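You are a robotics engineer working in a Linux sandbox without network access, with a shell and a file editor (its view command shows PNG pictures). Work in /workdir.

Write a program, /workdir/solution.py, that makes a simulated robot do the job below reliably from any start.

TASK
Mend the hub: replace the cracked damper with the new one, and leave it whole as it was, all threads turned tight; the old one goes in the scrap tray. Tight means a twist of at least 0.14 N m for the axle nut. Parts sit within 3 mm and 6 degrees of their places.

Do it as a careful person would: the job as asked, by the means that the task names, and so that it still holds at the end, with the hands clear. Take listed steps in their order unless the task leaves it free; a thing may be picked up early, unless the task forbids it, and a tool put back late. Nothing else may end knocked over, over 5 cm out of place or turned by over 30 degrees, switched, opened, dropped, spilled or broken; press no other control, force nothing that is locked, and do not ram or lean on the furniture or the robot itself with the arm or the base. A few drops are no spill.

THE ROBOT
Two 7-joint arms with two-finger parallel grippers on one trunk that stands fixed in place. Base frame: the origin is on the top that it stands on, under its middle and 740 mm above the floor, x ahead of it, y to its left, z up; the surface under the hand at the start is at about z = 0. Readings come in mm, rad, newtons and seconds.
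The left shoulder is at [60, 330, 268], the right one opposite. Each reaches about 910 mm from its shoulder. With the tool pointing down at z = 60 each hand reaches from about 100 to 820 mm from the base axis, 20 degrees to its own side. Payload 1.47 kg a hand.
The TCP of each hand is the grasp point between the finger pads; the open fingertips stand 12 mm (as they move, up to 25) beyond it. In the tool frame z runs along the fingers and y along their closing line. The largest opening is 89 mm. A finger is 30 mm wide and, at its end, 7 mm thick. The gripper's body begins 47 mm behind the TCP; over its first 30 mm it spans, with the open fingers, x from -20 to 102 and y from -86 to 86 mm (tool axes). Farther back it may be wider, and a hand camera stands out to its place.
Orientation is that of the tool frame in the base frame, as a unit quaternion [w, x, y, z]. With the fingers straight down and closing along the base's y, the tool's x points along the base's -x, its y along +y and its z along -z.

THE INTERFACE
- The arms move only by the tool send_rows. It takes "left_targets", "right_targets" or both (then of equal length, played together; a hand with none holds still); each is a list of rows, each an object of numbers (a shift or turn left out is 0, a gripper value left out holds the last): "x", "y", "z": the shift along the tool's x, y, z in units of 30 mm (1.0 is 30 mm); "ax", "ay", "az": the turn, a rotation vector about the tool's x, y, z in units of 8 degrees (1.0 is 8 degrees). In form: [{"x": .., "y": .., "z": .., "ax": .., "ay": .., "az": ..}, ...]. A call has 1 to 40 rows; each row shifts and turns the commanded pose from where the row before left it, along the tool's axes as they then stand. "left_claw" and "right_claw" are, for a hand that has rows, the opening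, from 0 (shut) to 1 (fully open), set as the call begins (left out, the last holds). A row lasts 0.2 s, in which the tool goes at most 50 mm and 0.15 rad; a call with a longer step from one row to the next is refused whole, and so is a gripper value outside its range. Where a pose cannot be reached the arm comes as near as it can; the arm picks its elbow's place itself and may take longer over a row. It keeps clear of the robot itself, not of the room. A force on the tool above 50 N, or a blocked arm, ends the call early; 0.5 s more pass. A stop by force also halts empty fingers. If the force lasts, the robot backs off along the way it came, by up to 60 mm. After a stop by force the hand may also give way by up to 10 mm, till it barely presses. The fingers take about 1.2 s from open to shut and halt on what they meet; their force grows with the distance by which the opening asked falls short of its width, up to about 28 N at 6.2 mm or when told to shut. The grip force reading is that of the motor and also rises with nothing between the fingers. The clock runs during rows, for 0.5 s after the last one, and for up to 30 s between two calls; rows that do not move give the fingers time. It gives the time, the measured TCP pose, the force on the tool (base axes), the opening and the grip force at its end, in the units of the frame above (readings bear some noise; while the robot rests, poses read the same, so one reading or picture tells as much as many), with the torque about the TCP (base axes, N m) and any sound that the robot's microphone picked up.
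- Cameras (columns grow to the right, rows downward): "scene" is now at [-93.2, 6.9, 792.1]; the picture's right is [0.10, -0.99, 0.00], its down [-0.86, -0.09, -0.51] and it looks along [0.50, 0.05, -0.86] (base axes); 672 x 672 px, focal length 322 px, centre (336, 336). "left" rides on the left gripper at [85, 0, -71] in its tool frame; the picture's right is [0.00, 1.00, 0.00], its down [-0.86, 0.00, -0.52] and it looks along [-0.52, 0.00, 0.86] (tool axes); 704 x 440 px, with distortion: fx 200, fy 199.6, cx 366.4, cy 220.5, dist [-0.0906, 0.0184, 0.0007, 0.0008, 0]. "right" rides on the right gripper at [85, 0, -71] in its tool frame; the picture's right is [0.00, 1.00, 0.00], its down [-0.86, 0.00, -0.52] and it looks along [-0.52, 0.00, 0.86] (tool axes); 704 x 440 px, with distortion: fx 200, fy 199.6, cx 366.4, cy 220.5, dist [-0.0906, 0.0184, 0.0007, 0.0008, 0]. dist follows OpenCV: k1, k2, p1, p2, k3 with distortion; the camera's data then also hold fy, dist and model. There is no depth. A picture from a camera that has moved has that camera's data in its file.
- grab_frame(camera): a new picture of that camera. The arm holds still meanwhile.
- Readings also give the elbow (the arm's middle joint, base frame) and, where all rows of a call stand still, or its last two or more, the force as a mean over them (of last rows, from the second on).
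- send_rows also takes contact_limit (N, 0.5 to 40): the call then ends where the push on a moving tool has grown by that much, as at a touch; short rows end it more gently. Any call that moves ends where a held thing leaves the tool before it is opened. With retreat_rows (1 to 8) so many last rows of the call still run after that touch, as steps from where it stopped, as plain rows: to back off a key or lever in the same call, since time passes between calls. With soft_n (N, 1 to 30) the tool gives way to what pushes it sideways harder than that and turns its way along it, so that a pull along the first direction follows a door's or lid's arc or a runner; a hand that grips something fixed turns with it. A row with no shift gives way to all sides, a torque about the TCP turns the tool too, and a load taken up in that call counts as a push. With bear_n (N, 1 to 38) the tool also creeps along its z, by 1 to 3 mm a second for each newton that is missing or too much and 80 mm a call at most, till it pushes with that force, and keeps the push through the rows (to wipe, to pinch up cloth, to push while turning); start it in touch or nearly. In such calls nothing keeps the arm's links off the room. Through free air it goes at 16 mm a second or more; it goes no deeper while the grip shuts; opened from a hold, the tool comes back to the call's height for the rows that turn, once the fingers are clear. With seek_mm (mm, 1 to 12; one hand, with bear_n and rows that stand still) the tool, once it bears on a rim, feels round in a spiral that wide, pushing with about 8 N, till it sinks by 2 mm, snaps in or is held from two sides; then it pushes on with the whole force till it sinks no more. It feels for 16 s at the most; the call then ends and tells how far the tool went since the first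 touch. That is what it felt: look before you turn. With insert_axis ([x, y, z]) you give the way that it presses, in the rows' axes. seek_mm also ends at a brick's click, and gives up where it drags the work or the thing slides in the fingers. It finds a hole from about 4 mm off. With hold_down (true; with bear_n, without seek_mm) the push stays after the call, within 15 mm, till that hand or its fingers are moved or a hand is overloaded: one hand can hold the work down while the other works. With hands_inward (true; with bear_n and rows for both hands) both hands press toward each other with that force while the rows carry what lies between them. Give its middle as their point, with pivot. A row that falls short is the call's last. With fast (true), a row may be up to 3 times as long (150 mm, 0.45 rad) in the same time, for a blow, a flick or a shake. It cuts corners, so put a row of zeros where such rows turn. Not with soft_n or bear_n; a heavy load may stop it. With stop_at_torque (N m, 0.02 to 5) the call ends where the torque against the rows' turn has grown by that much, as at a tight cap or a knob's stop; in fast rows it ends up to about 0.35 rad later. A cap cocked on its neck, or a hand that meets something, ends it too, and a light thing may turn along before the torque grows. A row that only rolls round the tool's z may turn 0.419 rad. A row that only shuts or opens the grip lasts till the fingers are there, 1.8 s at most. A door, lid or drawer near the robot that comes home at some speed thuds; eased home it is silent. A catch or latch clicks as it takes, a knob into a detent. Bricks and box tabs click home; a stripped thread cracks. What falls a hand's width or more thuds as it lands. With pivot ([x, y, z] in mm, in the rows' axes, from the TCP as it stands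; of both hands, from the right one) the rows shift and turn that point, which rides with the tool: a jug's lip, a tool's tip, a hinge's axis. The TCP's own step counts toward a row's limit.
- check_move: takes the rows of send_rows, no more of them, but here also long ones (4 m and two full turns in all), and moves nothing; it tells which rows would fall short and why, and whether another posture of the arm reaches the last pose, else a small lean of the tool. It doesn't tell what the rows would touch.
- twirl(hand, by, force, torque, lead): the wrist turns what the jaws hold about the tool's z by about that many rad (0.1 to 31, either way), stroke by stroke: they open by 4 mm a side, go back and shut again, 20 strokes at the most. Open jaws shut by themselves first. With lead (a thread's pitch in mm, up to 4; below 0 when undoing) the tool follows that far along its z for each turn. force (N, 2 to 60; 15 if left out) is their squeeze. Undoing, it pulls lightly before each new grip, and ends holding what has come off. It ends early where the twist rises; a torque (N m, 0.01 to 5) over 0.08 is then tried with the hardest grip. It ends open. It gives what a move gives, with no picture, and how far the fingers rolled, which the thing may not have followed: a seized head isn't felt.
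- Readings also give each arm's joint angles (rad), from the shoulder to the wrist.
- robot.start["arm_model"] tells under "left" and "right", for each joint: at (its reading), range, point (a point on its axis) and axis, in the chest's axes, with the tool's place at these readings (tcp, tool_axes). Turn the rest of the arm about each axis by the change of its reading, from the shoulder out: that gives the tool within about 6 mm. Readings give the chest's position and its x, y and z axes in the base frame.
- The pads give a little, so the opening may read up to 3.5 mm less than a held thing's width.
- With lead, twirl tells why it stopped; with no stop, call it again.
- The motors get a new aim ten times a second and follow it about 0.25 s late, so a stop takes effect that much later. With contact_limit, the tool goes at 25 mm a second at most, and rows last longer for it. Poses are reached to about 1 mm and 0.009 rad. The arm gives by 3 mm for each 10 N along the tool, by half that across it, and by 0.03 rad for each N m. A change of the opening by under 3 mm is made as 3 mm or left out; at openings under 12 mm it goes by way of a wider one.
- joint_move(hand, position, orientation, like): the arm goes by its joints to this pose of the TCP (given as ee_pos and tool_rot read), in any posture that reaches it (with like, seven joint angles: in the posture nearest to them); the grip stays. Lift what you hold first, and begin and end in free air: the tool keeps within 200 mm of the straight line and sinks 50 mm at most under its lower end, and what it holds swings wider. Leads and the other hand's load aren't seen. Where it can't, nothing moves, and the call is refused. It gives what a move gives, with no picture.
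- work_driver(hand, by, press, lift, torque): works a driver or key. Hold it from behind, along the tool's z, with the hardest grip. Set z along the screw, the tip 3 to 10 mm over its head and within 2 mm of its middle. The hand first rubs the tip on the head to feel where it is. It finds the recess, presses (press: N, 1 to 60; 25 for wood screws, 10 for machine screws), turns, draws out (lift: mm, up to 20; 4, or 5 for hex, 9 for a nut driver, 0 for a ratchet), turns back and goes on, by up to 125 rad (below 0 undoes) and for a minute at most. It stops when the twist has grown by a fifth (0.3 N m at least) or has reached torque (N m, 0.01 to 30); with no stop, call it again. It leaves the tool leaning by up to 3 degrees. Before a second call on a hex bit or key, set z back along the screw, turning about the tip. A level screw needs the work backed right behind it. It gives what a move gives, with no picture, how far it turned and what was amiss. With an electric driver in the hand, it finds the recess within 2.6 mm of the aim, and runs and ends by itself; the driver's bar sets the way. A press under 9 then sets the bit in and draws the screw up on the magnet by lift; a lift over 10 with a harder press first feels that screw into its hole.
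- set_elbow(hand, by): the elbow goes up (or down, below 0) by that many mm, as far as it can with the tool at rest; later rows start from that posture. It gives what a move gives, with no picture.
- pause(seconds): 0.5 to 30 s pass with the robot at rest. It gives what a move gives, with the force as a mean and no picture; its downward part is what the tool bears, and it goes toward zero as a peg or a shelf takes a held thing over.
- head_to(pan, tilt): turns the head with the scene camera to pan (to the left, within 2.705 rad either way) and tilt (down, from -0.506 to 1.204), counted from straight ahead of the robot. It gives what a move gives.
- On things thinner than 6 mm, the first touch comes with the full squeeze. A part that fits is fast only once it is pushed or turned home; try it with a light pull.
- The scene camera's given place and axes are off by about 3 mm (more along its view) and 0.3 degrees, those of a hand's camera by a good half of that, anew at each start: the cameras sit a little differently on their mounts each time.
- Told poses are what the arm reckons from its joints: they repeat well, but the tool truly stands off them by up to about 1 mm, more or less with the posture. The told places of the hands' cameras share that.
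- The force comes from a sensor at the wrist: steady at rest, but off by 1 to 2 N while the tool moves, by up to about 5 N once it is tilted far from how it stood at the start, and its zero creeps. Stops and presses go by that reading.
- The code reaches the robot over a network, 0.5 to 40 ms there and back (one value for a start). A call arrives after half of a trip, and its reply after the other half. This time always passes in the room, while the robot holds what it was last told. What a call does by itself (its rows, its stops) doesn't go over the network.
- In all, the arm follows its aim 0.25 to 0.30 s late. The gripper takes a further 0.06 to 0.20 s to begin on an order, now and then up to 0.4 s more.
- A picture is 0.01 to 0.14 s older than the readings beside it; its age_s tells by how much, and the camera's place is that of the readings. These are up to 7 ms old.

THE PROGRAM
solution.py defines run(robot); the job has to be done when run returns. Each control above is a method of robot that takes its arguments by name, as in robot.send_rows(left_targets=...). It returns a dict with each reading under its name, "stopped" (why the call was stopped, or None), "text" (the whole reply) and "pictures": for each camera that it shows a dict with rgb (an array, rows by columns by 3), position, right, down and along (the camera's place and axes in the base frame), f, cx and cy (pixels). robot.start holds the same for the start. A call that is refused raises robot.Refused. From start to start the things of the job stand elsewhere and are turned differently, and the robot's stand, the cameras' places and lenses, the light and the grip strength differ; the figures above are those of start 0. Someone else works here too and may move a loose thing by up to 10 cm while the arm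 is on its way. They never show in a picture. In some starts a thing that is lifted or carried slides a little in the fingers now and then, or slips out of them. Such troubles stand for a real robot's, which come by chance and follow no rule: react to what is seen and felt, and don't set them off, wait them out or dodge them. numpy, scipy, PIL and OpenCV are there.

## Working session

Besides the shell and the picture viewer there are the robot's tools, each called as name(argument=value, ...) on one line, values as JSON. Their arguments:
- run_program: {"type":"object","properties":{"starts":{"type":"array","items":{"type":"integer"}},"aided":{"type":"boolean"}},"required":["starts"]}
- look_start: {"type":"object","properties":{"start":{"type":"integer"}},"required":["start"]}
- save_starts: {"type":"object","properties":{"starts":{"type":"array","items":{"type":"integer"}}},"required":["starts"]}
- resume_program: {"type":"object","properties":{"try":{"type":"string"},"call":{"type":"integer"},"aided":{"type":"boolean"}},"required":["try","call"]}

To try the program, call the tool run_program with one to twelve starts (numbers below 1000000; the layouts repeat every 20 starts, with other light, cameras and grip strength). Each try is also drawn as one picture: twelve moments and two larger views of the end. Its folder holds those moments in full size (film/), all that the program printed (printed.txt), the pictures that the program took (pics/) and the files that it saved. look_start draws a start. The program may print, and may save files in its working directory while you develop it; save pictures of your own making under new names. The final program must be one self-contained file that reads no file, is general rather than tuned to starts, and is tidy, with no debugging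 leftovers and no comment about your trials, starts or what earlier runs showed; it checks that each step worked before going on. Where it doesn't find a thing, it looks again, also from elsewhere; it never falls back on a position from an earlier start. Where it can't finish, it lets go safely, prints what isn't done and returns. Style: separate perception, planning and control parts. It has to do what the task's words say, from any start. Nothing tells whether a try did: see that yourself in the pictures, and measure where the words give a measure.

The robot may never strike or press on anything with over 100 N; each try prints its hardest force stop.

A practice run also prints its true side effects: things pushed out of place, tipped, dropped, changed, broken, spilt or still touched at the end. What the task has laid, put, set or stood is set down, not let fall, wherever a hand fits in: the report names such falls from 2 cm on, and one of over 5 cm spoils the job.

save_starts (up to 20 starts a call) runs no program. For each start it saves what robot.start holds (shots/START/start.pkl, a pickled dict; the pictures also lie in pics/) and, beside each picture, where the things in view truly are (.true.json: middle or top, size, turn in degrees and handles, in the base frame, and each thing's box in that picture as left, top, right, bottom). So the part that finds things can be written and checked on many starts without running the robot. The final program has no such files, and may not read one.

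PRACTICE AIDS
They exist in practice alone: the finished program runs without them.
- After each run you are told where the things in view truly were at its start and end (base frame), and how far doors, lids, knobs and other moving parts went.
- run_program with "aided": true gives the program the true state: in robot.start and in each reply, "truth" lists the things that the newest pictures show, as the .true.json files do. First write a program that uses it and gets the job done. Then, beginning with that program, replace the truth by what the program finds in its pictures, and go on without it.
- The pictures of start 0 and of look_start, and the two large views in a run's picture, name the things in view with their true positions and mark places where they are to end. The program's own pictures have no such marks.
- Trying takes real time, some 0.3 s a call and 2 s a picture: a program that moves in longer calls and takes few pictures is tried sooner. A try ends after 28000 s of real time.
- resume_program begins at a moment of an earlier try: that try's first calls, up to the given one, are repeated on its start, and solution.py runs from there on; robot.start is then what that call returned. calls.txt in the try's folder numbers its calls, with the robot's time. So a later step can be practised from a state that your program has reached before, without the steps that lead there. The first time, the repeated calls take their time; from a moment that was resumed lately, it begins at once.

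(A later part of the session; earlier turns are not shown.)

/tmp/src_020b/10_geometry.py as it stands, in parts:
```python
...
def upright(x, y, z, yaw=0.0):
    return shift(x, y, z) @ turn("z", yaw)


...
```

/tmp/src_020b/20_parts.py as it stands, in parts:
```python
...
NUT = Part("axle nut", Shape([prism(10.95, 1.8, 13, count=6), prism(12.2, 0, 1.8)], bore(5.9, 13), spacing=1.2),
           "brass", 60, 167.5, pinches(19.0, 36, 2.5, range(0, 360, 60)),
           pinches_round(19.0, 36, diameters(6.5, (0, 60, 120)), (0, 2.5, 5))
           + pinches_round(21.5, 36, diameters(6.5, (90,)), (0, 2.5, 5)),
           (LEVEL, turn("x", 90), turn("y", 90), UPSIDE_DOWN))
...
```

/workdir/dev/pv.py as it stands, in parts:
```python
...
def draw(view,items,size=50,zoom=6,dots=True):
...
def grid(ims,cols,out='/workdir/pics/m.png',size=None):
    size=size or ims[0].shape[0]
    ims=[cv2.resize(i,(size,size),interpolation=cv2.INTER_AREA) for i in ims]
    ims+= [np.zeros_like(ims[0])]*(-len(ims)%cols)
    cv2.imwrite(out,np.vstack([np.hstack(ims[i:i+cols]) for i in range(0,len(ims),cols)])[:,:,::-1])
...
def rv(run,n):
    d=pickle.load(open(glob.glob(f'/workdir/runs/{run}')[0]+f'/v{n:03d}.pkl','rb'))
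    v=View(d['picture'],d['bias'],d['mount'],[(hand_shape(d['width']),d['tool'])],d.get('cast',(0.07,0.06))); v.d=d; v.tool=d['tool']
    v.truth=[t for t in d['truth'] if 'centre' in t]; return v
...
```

View /workdir/pics/m.png

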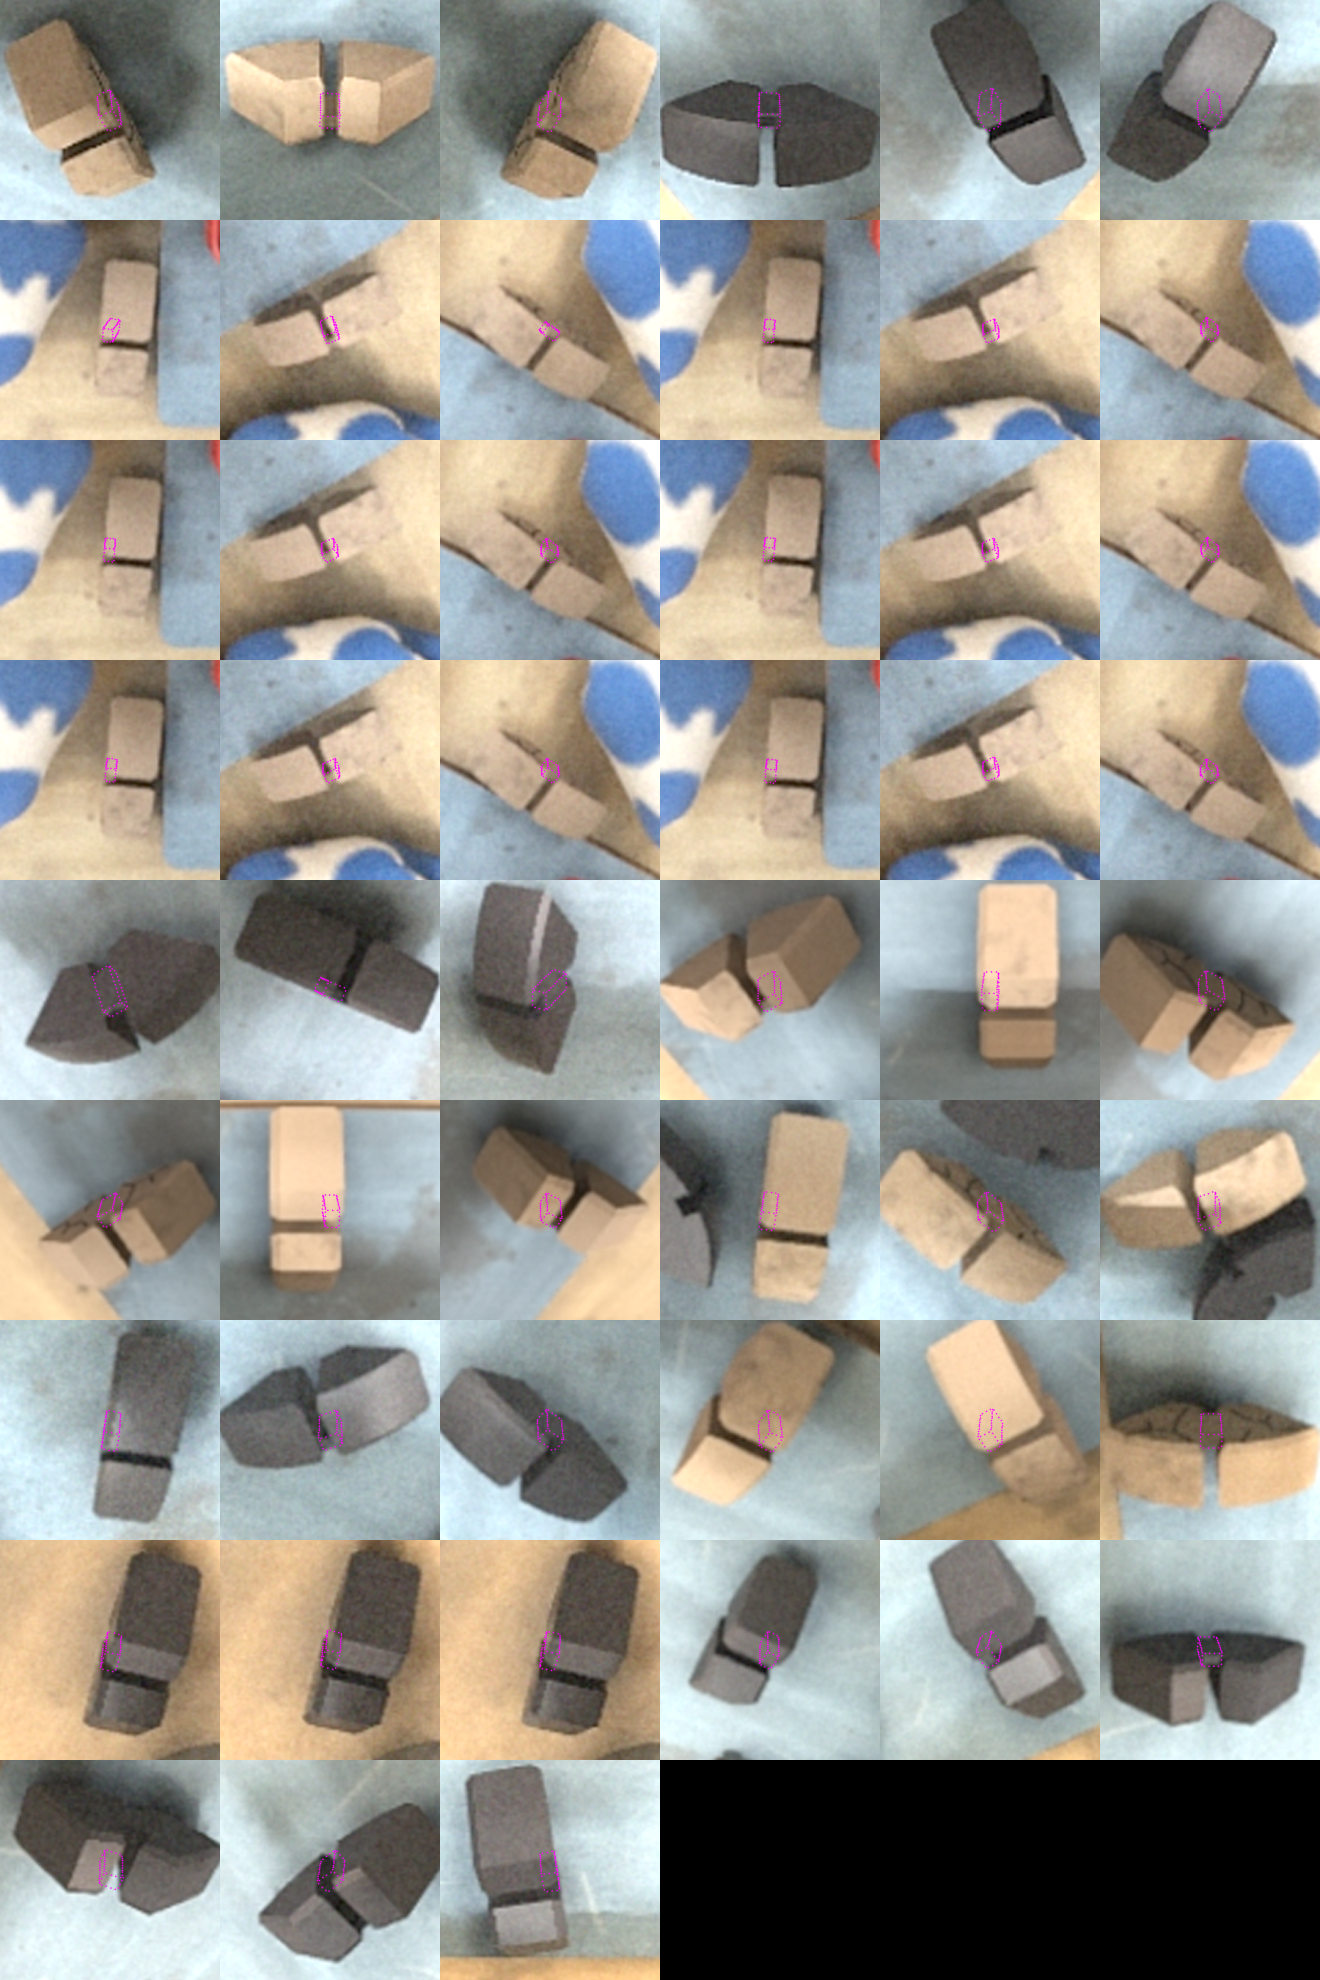

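```bash
cd /workdir; cat > /tmp/a.py <<'E'
exec(open('/workdir/dev/t21.py').read().split("if __name__")[0])
ims=[]
for run,ns in (('023_start24',(65,72,79,80)),('023_start40',(83,84,97,98,99,104,105,106))):
    for n in ns:
        v=rv(run,n); hub=upright(*[t['centre'][:2] for t in v.truth if t['name']=='wheel hub'][0],100)
        ims.append(draw(v,[(NUT.shape,hub)],size=120,zoom=2,dots=False))
grid(ims,4,size=340)
E
python3 /tmp/a.py
```

```text
(no output)
```

View /workdir/pics/m.png

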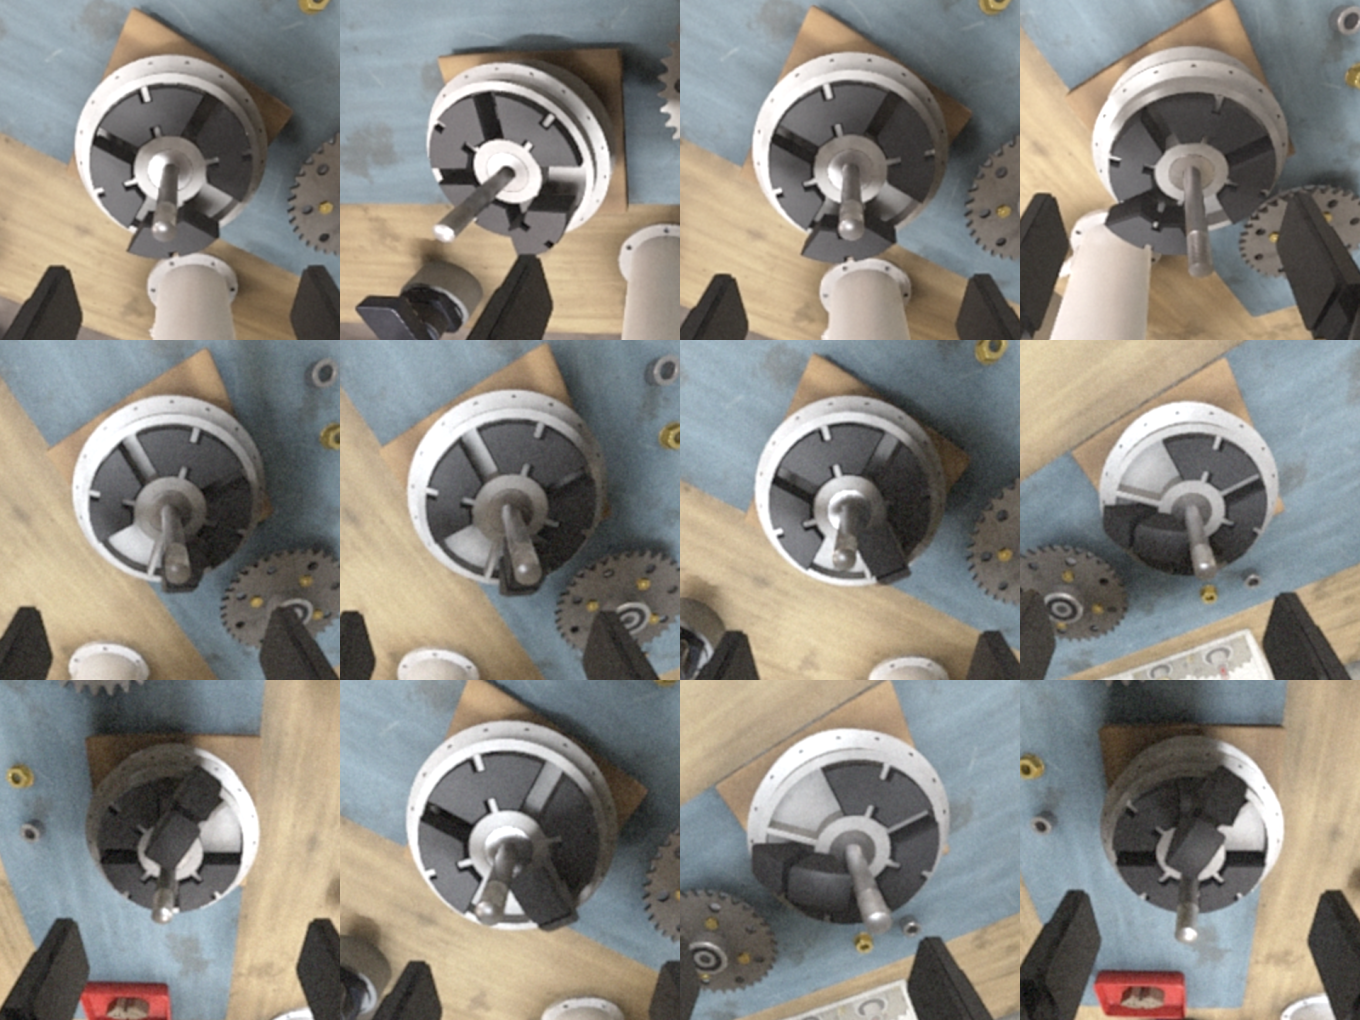

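```bash
cd /workdir; wc -l src/*.py dev/debug.py dev/drop.py; cat dev/build.sh; cat dev/ed.py; ls runs | tail -20
```

```text
  172 src/10_geometry.py
  193 src/20_parts.py
  393 src/30_vision.py
  280 src/40_planning.py
  171 src/50_control.py
  394 src/60_job.py
  112 dev/debug.py
   27 dev/drop.py
 1742 total
cd /workdir && cat src/*.py "$@" > solution.py && python3 -c "import ast;ast.parse(open('solution.py').read())" && wc -l solution.py
import os; os.chdir('/workdir')
def sub(f, a, b, n=1):
    s=open(f).read(); assert s.count(a)>=1, (f,a); assert n!=1 or s.count(a)==1,(f,a,s.count(a)); open(f,'w').write(s.replace(a,b))
def between(f, a, b, new):
    s=open(f).read(); i=s.index(a); j=s.index(b,i) if b else len(s); open(f,'w').write(s[:i]+new+s[j:])
g,p,v,l,c,j,d=['src/10_geometry.py','src/20_parts.py','src/30_vision.py','src/40_planning.py','src/50_control.py','src/60_job.py','dev/debug.py']
020_start31
020_start32
020_start33
020_start34
020_start35
021_start24
021_start36
021_start37
021_start38
022_start24
023_start24
023_start39
023_start40
023_start41
023_start42
023_start43
023_start44
023_start45
024_start39
025_start0
```

```bash
cd /workdir; cat src/10_geometry.py src/20_parts.py
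```

```text
"""Mend the hub: take it apart, swap the cracked damper for the new one, and build it up again.

Lengths are in mm and forces in N. Angles are in degrees unless a name says otherwise.
A pose is a 4 x 4 matrix. The file has four parts: models, perception, planning and control.
"""
import math
from contextlib import suppress
from copy import copy
from dataclasses import dataclass, replace
from functools import lru_cache, partial

import cv2
import numpy as np
from scipy.ndimage import maximum_filter
from scipy.spatial import ConvexHull
from scipy.spatial.transform import Rotation


# ======================================================================================
# Models: frames, and the shapes of the parts
# ======================================================================================

def turn(axis, degrees):
    return small_move(degrees * np.eye(6)[3 + "xyz".index(axis)])


def shift(x=0.0, y=0.0, z=0.0):
    pose = np.eye(4)
    pose[:3, 3] = x, y, z
    return pose


def upright(x, y, z, yaw=0.0):
    return shift(x, y, z) @ turn("z", yaw)


def raised(pose, height):
    return shift(z=height) @ pose


def backed(tool, distance):
    """A tool pose drawn back along its fingers."""
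    return tool @ shift(z=-distance)


def spun(pose, angle):
    """A pose turned about the vertical through its origin."""
    return shift(*pose[:3, 3]) @ turn("z", angle) @ shift(*-pose[:3, 3]) @ pose


def small_move(step):
    """The pose made of a shift step[:3] and a rotation vector step[3:]."""
    pose = shift(*step[:3])
    pose[:3, :3] = cv2.Rodrigues(np.radians(np.asarray(step[3:], float)))[0]
    return pose


def step_between(start, goal):
    """The step that small_move turns into the way from start to goal."""
    way = inverse(start) @ goal
    return np.r_[way[:3, 3], np.degrees(Rotation.from_matrix(way[:3, :3]).as_rotvec())]


def apply(pose, points):
    return np.asarray(points, float) @ pose[:3, :3].T + pose[:3, 3]


def inverse(pose):
    return np.linalg.inv(pose)


def heading(pose):
    """The turn about the vertical of a pose whose z points more or less up or down."""
    up = math.copysign(1.0, pose[2, 2])
    return math.degrees(math.atan2(pose[1, 0] - up * pose[0, 1], pose[0, 0] + up * pose[1, 1]))


def tilt(pose):
    return math.degrees(math.acos(np.clip(pose[2, 2], -1.0, 1.0)))


def wrap(angle, period=360.0):
    return (angle + period / 2) % period - period / 2


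def apart(a, b):
    """The level distance between two poses."""
    return float(np.linalg.norm(a[:2, 3] - b[:2, 3]))


def alike(a, b, within):
    """Whether two poses differ by less than so many mm and degrees."""
    return np.abs(step_between(a, b)).max() < within


def ring(radius, z, count=32, centre=(0.0, 0.0), phase=0.0):
    angles = np.radians(phase) + np.arange(count) * 2 * np.pi / count
    return np.c_[centre[0] + radius * np.cos(angles), centre[1] + radius * np.sin(angles), np.full(count, z)]


def prism(radius, low, high, **options):
    return np.vstack([ring(radius, low, **options), ring(radius, high, **options)])


def block(xs, ys, zs):
    return np.stack(np.meshgrid(xs, ys, zs, indexing="ij"), axis=-1).reshape(-1, 3).astype(float)


class Shape:
    """A rigid thing as convex solids, with closed outlines marked on its level faces.

    Edges are kept as sample points with their direction and the normals of the two faces
    that meet there. Plain solids hide edges but show none of their own.
    """

    def __init__(self, solids=(), marks=(), plain=(), spacing=1.5):
        self.hulls = [ConvexHull(points) for points in [*solids, *plain]]
        self.planes = [np.unique(hull.equations.round(5), axis=0) for hull in self.hulls]
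        self.corners = np.vstack([hull.points for hull in self.hulls])
        self.centres = np.array([hull.points.mean(axis=0) for hull in self.hulls])
        self.radii = np.array([np.linalg.norm(hull.points - hull.points.mean(axis=0), axis=1).max() for hull in self.hulls])
        edges = []
        for hull in self.hulls[:len(solids)]:
            normals = hull.equations[:, :3]
            for face, neighbours in enumerate(hull.neighbors):
                for k, other in enumerate(neighbours):
                    if other > face and normals[face] @ normals[other] < 0.9999:
                        a, b = hull.points[np.delete(hull.simplices[face], k)]
                        edges.append((a, b, normals[face], normals[other], normals[face] @ normals[other] < 0.8))
        for outline, facing in marks:
            normal = np.array([0.0, 0.0, facing])
            edges += [(a, b, normal, normal, True) for a, b in zip(outline, np.roll(outline, -1, axis=0))]
        samples = []
        for a, b, first, second, sharp in edges:
            length = np.linalg.norm(b - a)
            count = max(1, round(length / spacing))
            samples += [[*(a + (b - a) * (i + 0.5) / count), *((b - a) / length), *first, *second, sharp]
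                        for i in range(count)]
        samples = np.array(samples, float).reshape(-1, 13)
        points, _, first, second = np.split(samples[:, :12], 4, axis=1)
        flush = self.holds(points + 0.2 * (first - second)) | self.holds(points + 0.2 * (second - first))
        samples = samples[~flush | self.holds(points + 0.2 * (first + second)) | (first == second).all(axis=1)]
        self.points, self.tangents, self.first, self.second = np.split(samples[:, :12], 4, axis=1)
        self.sharp = samples[:, 12] > 0

    def holds(self, points, depth=0.0):
        return np.any([(points @ planes[:, :3].T + planes[:, 3]).max(axis=1) < -depth for planes in self.planes], axis=0)

    def hides(self, eye, points, margin):
        """Which points lie behind this shape, grown by margin, as seen from eye (all in its frame)."""
        hidden, sight, centres = np.zeros(len(points), bool), points - eye, self.centres - eye
        along, square = centres @ sight.T, (sight * sight).sum(axis=1)
        share = np.clip(along / square, 0, 1)
        near = (centres * centres).sum(axis=1)[:, None] - share * (2 * along - share * square) < (self.radii[:, None] + 2) ** 2
        for index in np.flatnonzero(near.any(axis=1)):
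            planes, rays = self.planes[index], near[index] & ~hidden
            slope = planes[:, :3] @ sight[rays].T + 1e-9
            crossing = (margin - planes[:, :3] @ eye - planes[:, 3])[:, None] / slope
            hidden[rays] = np.where(slope < 0, crossing, 0.0).max(axis=0) < np.where(slope > 0, crossing, 1.0).min(axis=0)
        return hidden

    def edges(self, pose, eye, screens=()):
        """The points and directions (own frame) of the edges seen from eye past (shape, pose) screens."""
        local_eye = apply(inverse(pose), eye)
        sight = local_eye - self.points
        first, second = (sight * self.first).sum(1) > 0, (sight * self.second).sum(1) > 0
        keep = np.flatnonzero((first != second) | (first & self.sharp))
        keep = keep[~self.hides(local_eye, self.points[keep], -0.25)]
        for shape, place in screens:
            into = inverse(place)
            keep = keep[~shape.hides(apply(into, eye), apply(into @ pose, self.points[keep]), 0.8)]
        return self.points[keep], self.tangents[keep]


SPROCKET_TOP = 38.7
LEVEL, UPSIDE_DOWN = np.eye(4), turn("x", 180)


def polar(radius, angle):
    return radius * math.cos(math.radians(angle)), radius * math.sin(math.radians(angle))


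def bore(radius, height):
    return [(ring(radius, height, 24), 1), (ring(radius, 0.0, 24), -1)]


def carrier_shape(whole=True):
    """The sprocket with its boss, or the round boss alone."""
    top = SPROCKET_TOP
    boss = np.vstack([ring(23.85, top, 64), ring(23.2, 53.0, 64)])
    rings = [(ring(radius, 55.0, count), 1) for radius, count in ((18.3, 48), (10.9, 32), (6.3, 20))]
    if not whole:
        return Shape([boss], rings)
    teeth = [(*polar(radius, 10 * tooth + angle), top) for tooth in range(36)
             for angle, radius in ((-1.5, 69.4), (1.5, 69.4), (4.3, 76.0), (5.7, 76.0))]
    holes = [(ring(6.45, top, 12, polar(56.9, angle)), 1) for angle in range(0, 360, 45)]
    bolts = [prism(6.2, top, top + 5.5, count=6, centre=polar(40.4, angle)) for angle in range(45, 360, 90)]
    return Shape([boss, *bolts], [(np.array(teeth), 1), *holes, *rings],
                 [prism(76.0, top - 5, top), prism(56.0, 0.0, top), prism(18.3, top, 55.0)], spacing=2.5)


def damper_shape():
    """Two rubber blocks and the bridge that joins them. The origin lies 40 mm out from the axle, along x."""
    def layer(side, z, inset):
        outer, inner, gap, slot = 57.0 - inset, 26.4 + inset, 5.5 + inset, 2.6 + inset / 2
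        arc = np.linspace(math.asin(slot / outer), math.pi / 4 - math.asin(gap / outer), 5)
        ends = (math.asin(slot / inner), math.pi / 4 - math.asin(gap / inner))
        return [(radius * math.cos(angle) - 40, side * radius * math.sin(angle), z)
                for radius, angles in ((outer, arc), (inner, ends)) for angle in angles]

    blocks = [np.array([point for z, inset in ((0, 1.4), (4, 0), (21, 0), (24, 1.4)) for point in layer(side, z, inset)])
              for side in (1, -1)]
    return Shape([*blocks, block((-6.3, 8.9), (-3.35, 3.35), (19, 24))])


def tray_shape():
    walls = [block((-70, 70), (side * 46, side * 50), (0, 28)) for side in (1, -1)]
    walls += [block((side * 66, side * 70), (-46, 46), (0, 28)) for side in (1, -1)]
    return Shape([*walls, block((-66, 66), (-46, 46), (0, 4))], spacing=4.0)


FULL_OPENING, CAMERA = 89.0, (85.0, 0.0, -71.0)
SLACK = 12.0


def finger_reach(width):
    """How far the fingertips stand beyond the TCP at this opening."""
    return math.sqrt(60.0 ** 2 - ((width - 14) / 2) ** 2) - 34.8


def hand_down(x, y, z, direction):
    """The tool pose with the fingers straight down and the camera standing out in this direction."""
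    return upright(x, y, z, direction) @ turn("x", 180)


def finger_points(width, side, profile):
    """Corners of one finger in the tool frame, from (back from the tip, out from the pad) pairs."""
    return np.array([(x, side * (width / 2 + out), finger_reach(width) - back)
                     for back, out in profile for x in (-15, 0, 15)])


def hand_shape(width):
    """What of the hand stands in its own camera's way."""
    profiles = (((0, 0), (0, 7), (18, 11), (48, 0), (48, 11)), ((42, 0), (40, 17), (80, 42), (90, 0)))
    fingers = [finger_points(width, side, profile) for side in (1, -1) for profile in profiles]
    return Shape(plain=[*fingers, block((-40, 15), (-58, 58), (-120, -44))])


@lru_cache(maxsize=64)
def hand_points(width):
    """Points on the outside of fingers, body, camera and wrist, in the tool frame."""
    profile = ((0, 0), (0, 7), (18, 11), (30, 11), (42, 18), (55, 25), (68, 35), (85, 42))
    return np.vstack([finger_points(width, 1, profile), finger_points(width, -1, profile),
                      block((-22, 0, 22), np.linspace(-45, 45, 7), (-47,)),
                      block((-40, 40), (-40, -20, 0, 20, 40), (-80,)),
                      block(np.linspace(30, 104, 7), (-16, 0, 16), (-68,)),
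                      *(ring(50, -back, 8) for back in range(120, 300, 40))])


@dataclass(frozen=True, eq=False)
class Grip:
    """A way to hold a part."""
    tool: np.ndarray              # the tool's pose in the part's frame
    width: float
    opening: float                # with which the fingers come in
    drawback: float = 0.0
    slack: float = 0.0            # how far above its place the part may be let go, for the fingertips' sake


def pinches(width, opening, tips, directions, x=0.0, **options):
    """Grips from above, with the fingertips at the given height in the part's frame."""
    return tuple(Grip(hand_down(x, 0, tips + finger_reach(width), direction), width, opening, **options)
                 for direction in directions)


def pinches_round(width, opening, frames, depths):
    """Grips that close along the y of a frame and come from all round it, the tips so deep past its origin."""
    ways = [frame @ turn("y", angle) @ turn("z", flip) for frame in frames for angle in range(0, 360, 15) for flip in (0, 180)]
    return tuple(Grip(way @ shift(aside, 0, depth - finger_reach(width)), width, opening,
                      1 + (max(depths) - depth) / 5 + abs(aside) / 20, slack=SLACK)
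                 for way in ways for depth in depths for aside in (-7, 0, 7))


def diameters(height, angles):
    return [upright(0, 0, height, angle) for angle in angles]


@dataclass(frozen=True, eq=False)
class Part:
    """A thing on the bench. Its origin is the middle of its underside."""
    name: str
    shape: Shape
    colour: str
    period: float                 # the turn after which it looks the same; 0 if it is round
    seat: float = 0.0             # the height of its underside on the whole hub
    grips: tuple = ()             # the grips with which it can be fitted
    spare_grips: tuple = ()       # further grips, for where it lies awkwardly
    attitudes: tuple = (LEVEL,)   # the ways in which it can rest, from upright to the farthest from that
    weight: float = 0.0

    @property
    def height(self):
        return float(self.shape.corners[:, 2].max())

    @property
    def radius(self):
        return float(np.linalg.norm(self.shape.corners[:, :2], axis=1).max())

    def middle(self, pose):
        return apply(pose, (0.0, 0.0, self.height / 2))

    def likeness(self, pose):
        """How near a pose comes to each of the attitudes, from -1 to 1."""
        return [attitude[2, :3] @ pose[2, :3] for attitude in self.attitudes]

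    def plainest(self, pose):
        """Of the poses that look like this one, the nearest to an attitude."""
        return max((pose @ turn("z", angle) for angle in range(0, 360, self.period or 2)), key=lambda pose: max(self.likeness(pose)))

    def leanings(self):
        """Attitudes some 30 degrees apart that cover the ways in which it may lean."""
        slopes = range(0, round(max(60, *map(tilt, self.attitudes))) + 1, 30)
        counts = [max(1, round(math.sin(math.radians(slope)) * self.period / 30)) for slope in slopes]
        return [turn("y", slope) @ turn("z", self.period * k / count) for slope, count in zip(slopes, counts) for k in range(count)]

    def resting(self, attitude):
        """Its pose when it lies on the level z = 0 in this attitude, its middle over the origin."""
        return shift(*-self.middle(attitude)[:2], -apply(attitude, self.shape.corners)[:, 2].min()) @ attitude


ALL_ROUND = range(0, 360, 30)
NUT = Part("axle nut", Shape([prism(10.95, 1.8, 13, count=6), prism(12.2, 0, 1.8)], bore(5.9, 13), spacing=1.2),
           "brass", 60, 167.5, pinches(19.0, 36, 2.5, range(0, 360, 60)),
           pinches_round(19.0, 36, diameters(6.5, (0, 60, 120)), (0, 2.5, 5))
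           + pinches_round(21.5, 36, diameters(6.5, (90,)), (0, 2.5, 5)),
           (LEVEL, turn("x", 90), turn("y", 90), UPSIDE_DOWN))
WASHER = Part("washer", Shape([prism(13.95, 0, 2.5, count=48)], bore(6.7, 2.5), spacing=1.2), "brass", 0, 165.0,
              pinches(28.0, 40, -4.0, ALL_ROUND) + pinches(28.0, 35, -0.5, ALL_ROUND, drawback=2.0))
COLLAR = Part("collar", Shape([prism(10.9, 0, 18, count=40)], bore(6.8, 18), spacing=1.2),
              "steel", 0, 147.0, pinches(22.0, 38, 4.0, ALL_ROUND),
              pinches_round(22.0, 36, diameters(9, range(0, 180, 30)), (0, 3, 6)), (LEVEL, turn("y", 90)))
CARRIER = Part("sprocket carrier", carrier_shape(), "steel", 90, 92.0, pinches(47.5, 64, 40.5, range(0, 360, 90)),
               weight=6.8)
NEW_DAMPER = Part("new damper", damper_shape(), "black", 360, 88.0, pinches(70.0, 81, 16.0, (0, 180), x=14.0),
                  pinches_round(70.0, 84, [shift(4, 0, 12)], (-3, 3, 9))
                  + pinches_round(34.0, 50, [upright(0, 0, 12, 90)], (-4, 2, 8))
                  + pinches_round(24.0, 40, [shift(2, 0, 12) @ turn("x", 90)], (0, 10)),
                  (LEVEL, turn("y", 90), turn("y", -90), turn("x", 90) @ turn("z", 45), turn("x", -90) @ turn("z", -45),
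                   UPSIDE_DOWN))
OLD_DAMPER = replace(NEW_DAMPER, name="cracked damper", colour="tan")
TRAY = Part("scrap tray", tray_shape(), "red", 180)
REST = Part("washer rest", Shape([block((-25, 25), (-3, 3), (0, 7))]), "tan", 180)
BOSS = carrier_shape(whole=False)

# The hub on its block, and the board. Their frame lies on the bench under the axle, with x away from the robot.
BOARD_TOP, BLOCK_TOP, RIM_TOP, AXLE_TOP = 12.0, 34.5, 103.0, 184.0
BOARD_X, BOARD_Y = (-82.0, 218.0), (-400.0, 400.0)
REST_PLACE = shift(48, -332, BOARD_TOP)
TRAY_FLOOR = 4.0
THREAD_PITCH, THREAD_START = 1.25, 174.5
POCKETS = [upright(0, 0, NEW_DAMPER.seat, angle) @ shift(40) for angle in range(45, 360, 90)]
HUB = Shape([block((-79.7, 79.7), (-79.7, 79.7), (BOARD_TOP, BLOCK_TOP))],
            [(ring(radius, z, 64), 1) for radius, z in ((74.1, 86.8), (25.5, 107.0), (15.9, 107.0))],
            [prism(74, BLOCK_TOP, 86.7), prism(63.5, 86.7, RIM_TOP), prism(25.4, RIM_TOP, 106.9),
             prism(6.0, RIM_TOP, AXLE_TOP, count=12)], spacing=2.5)
```

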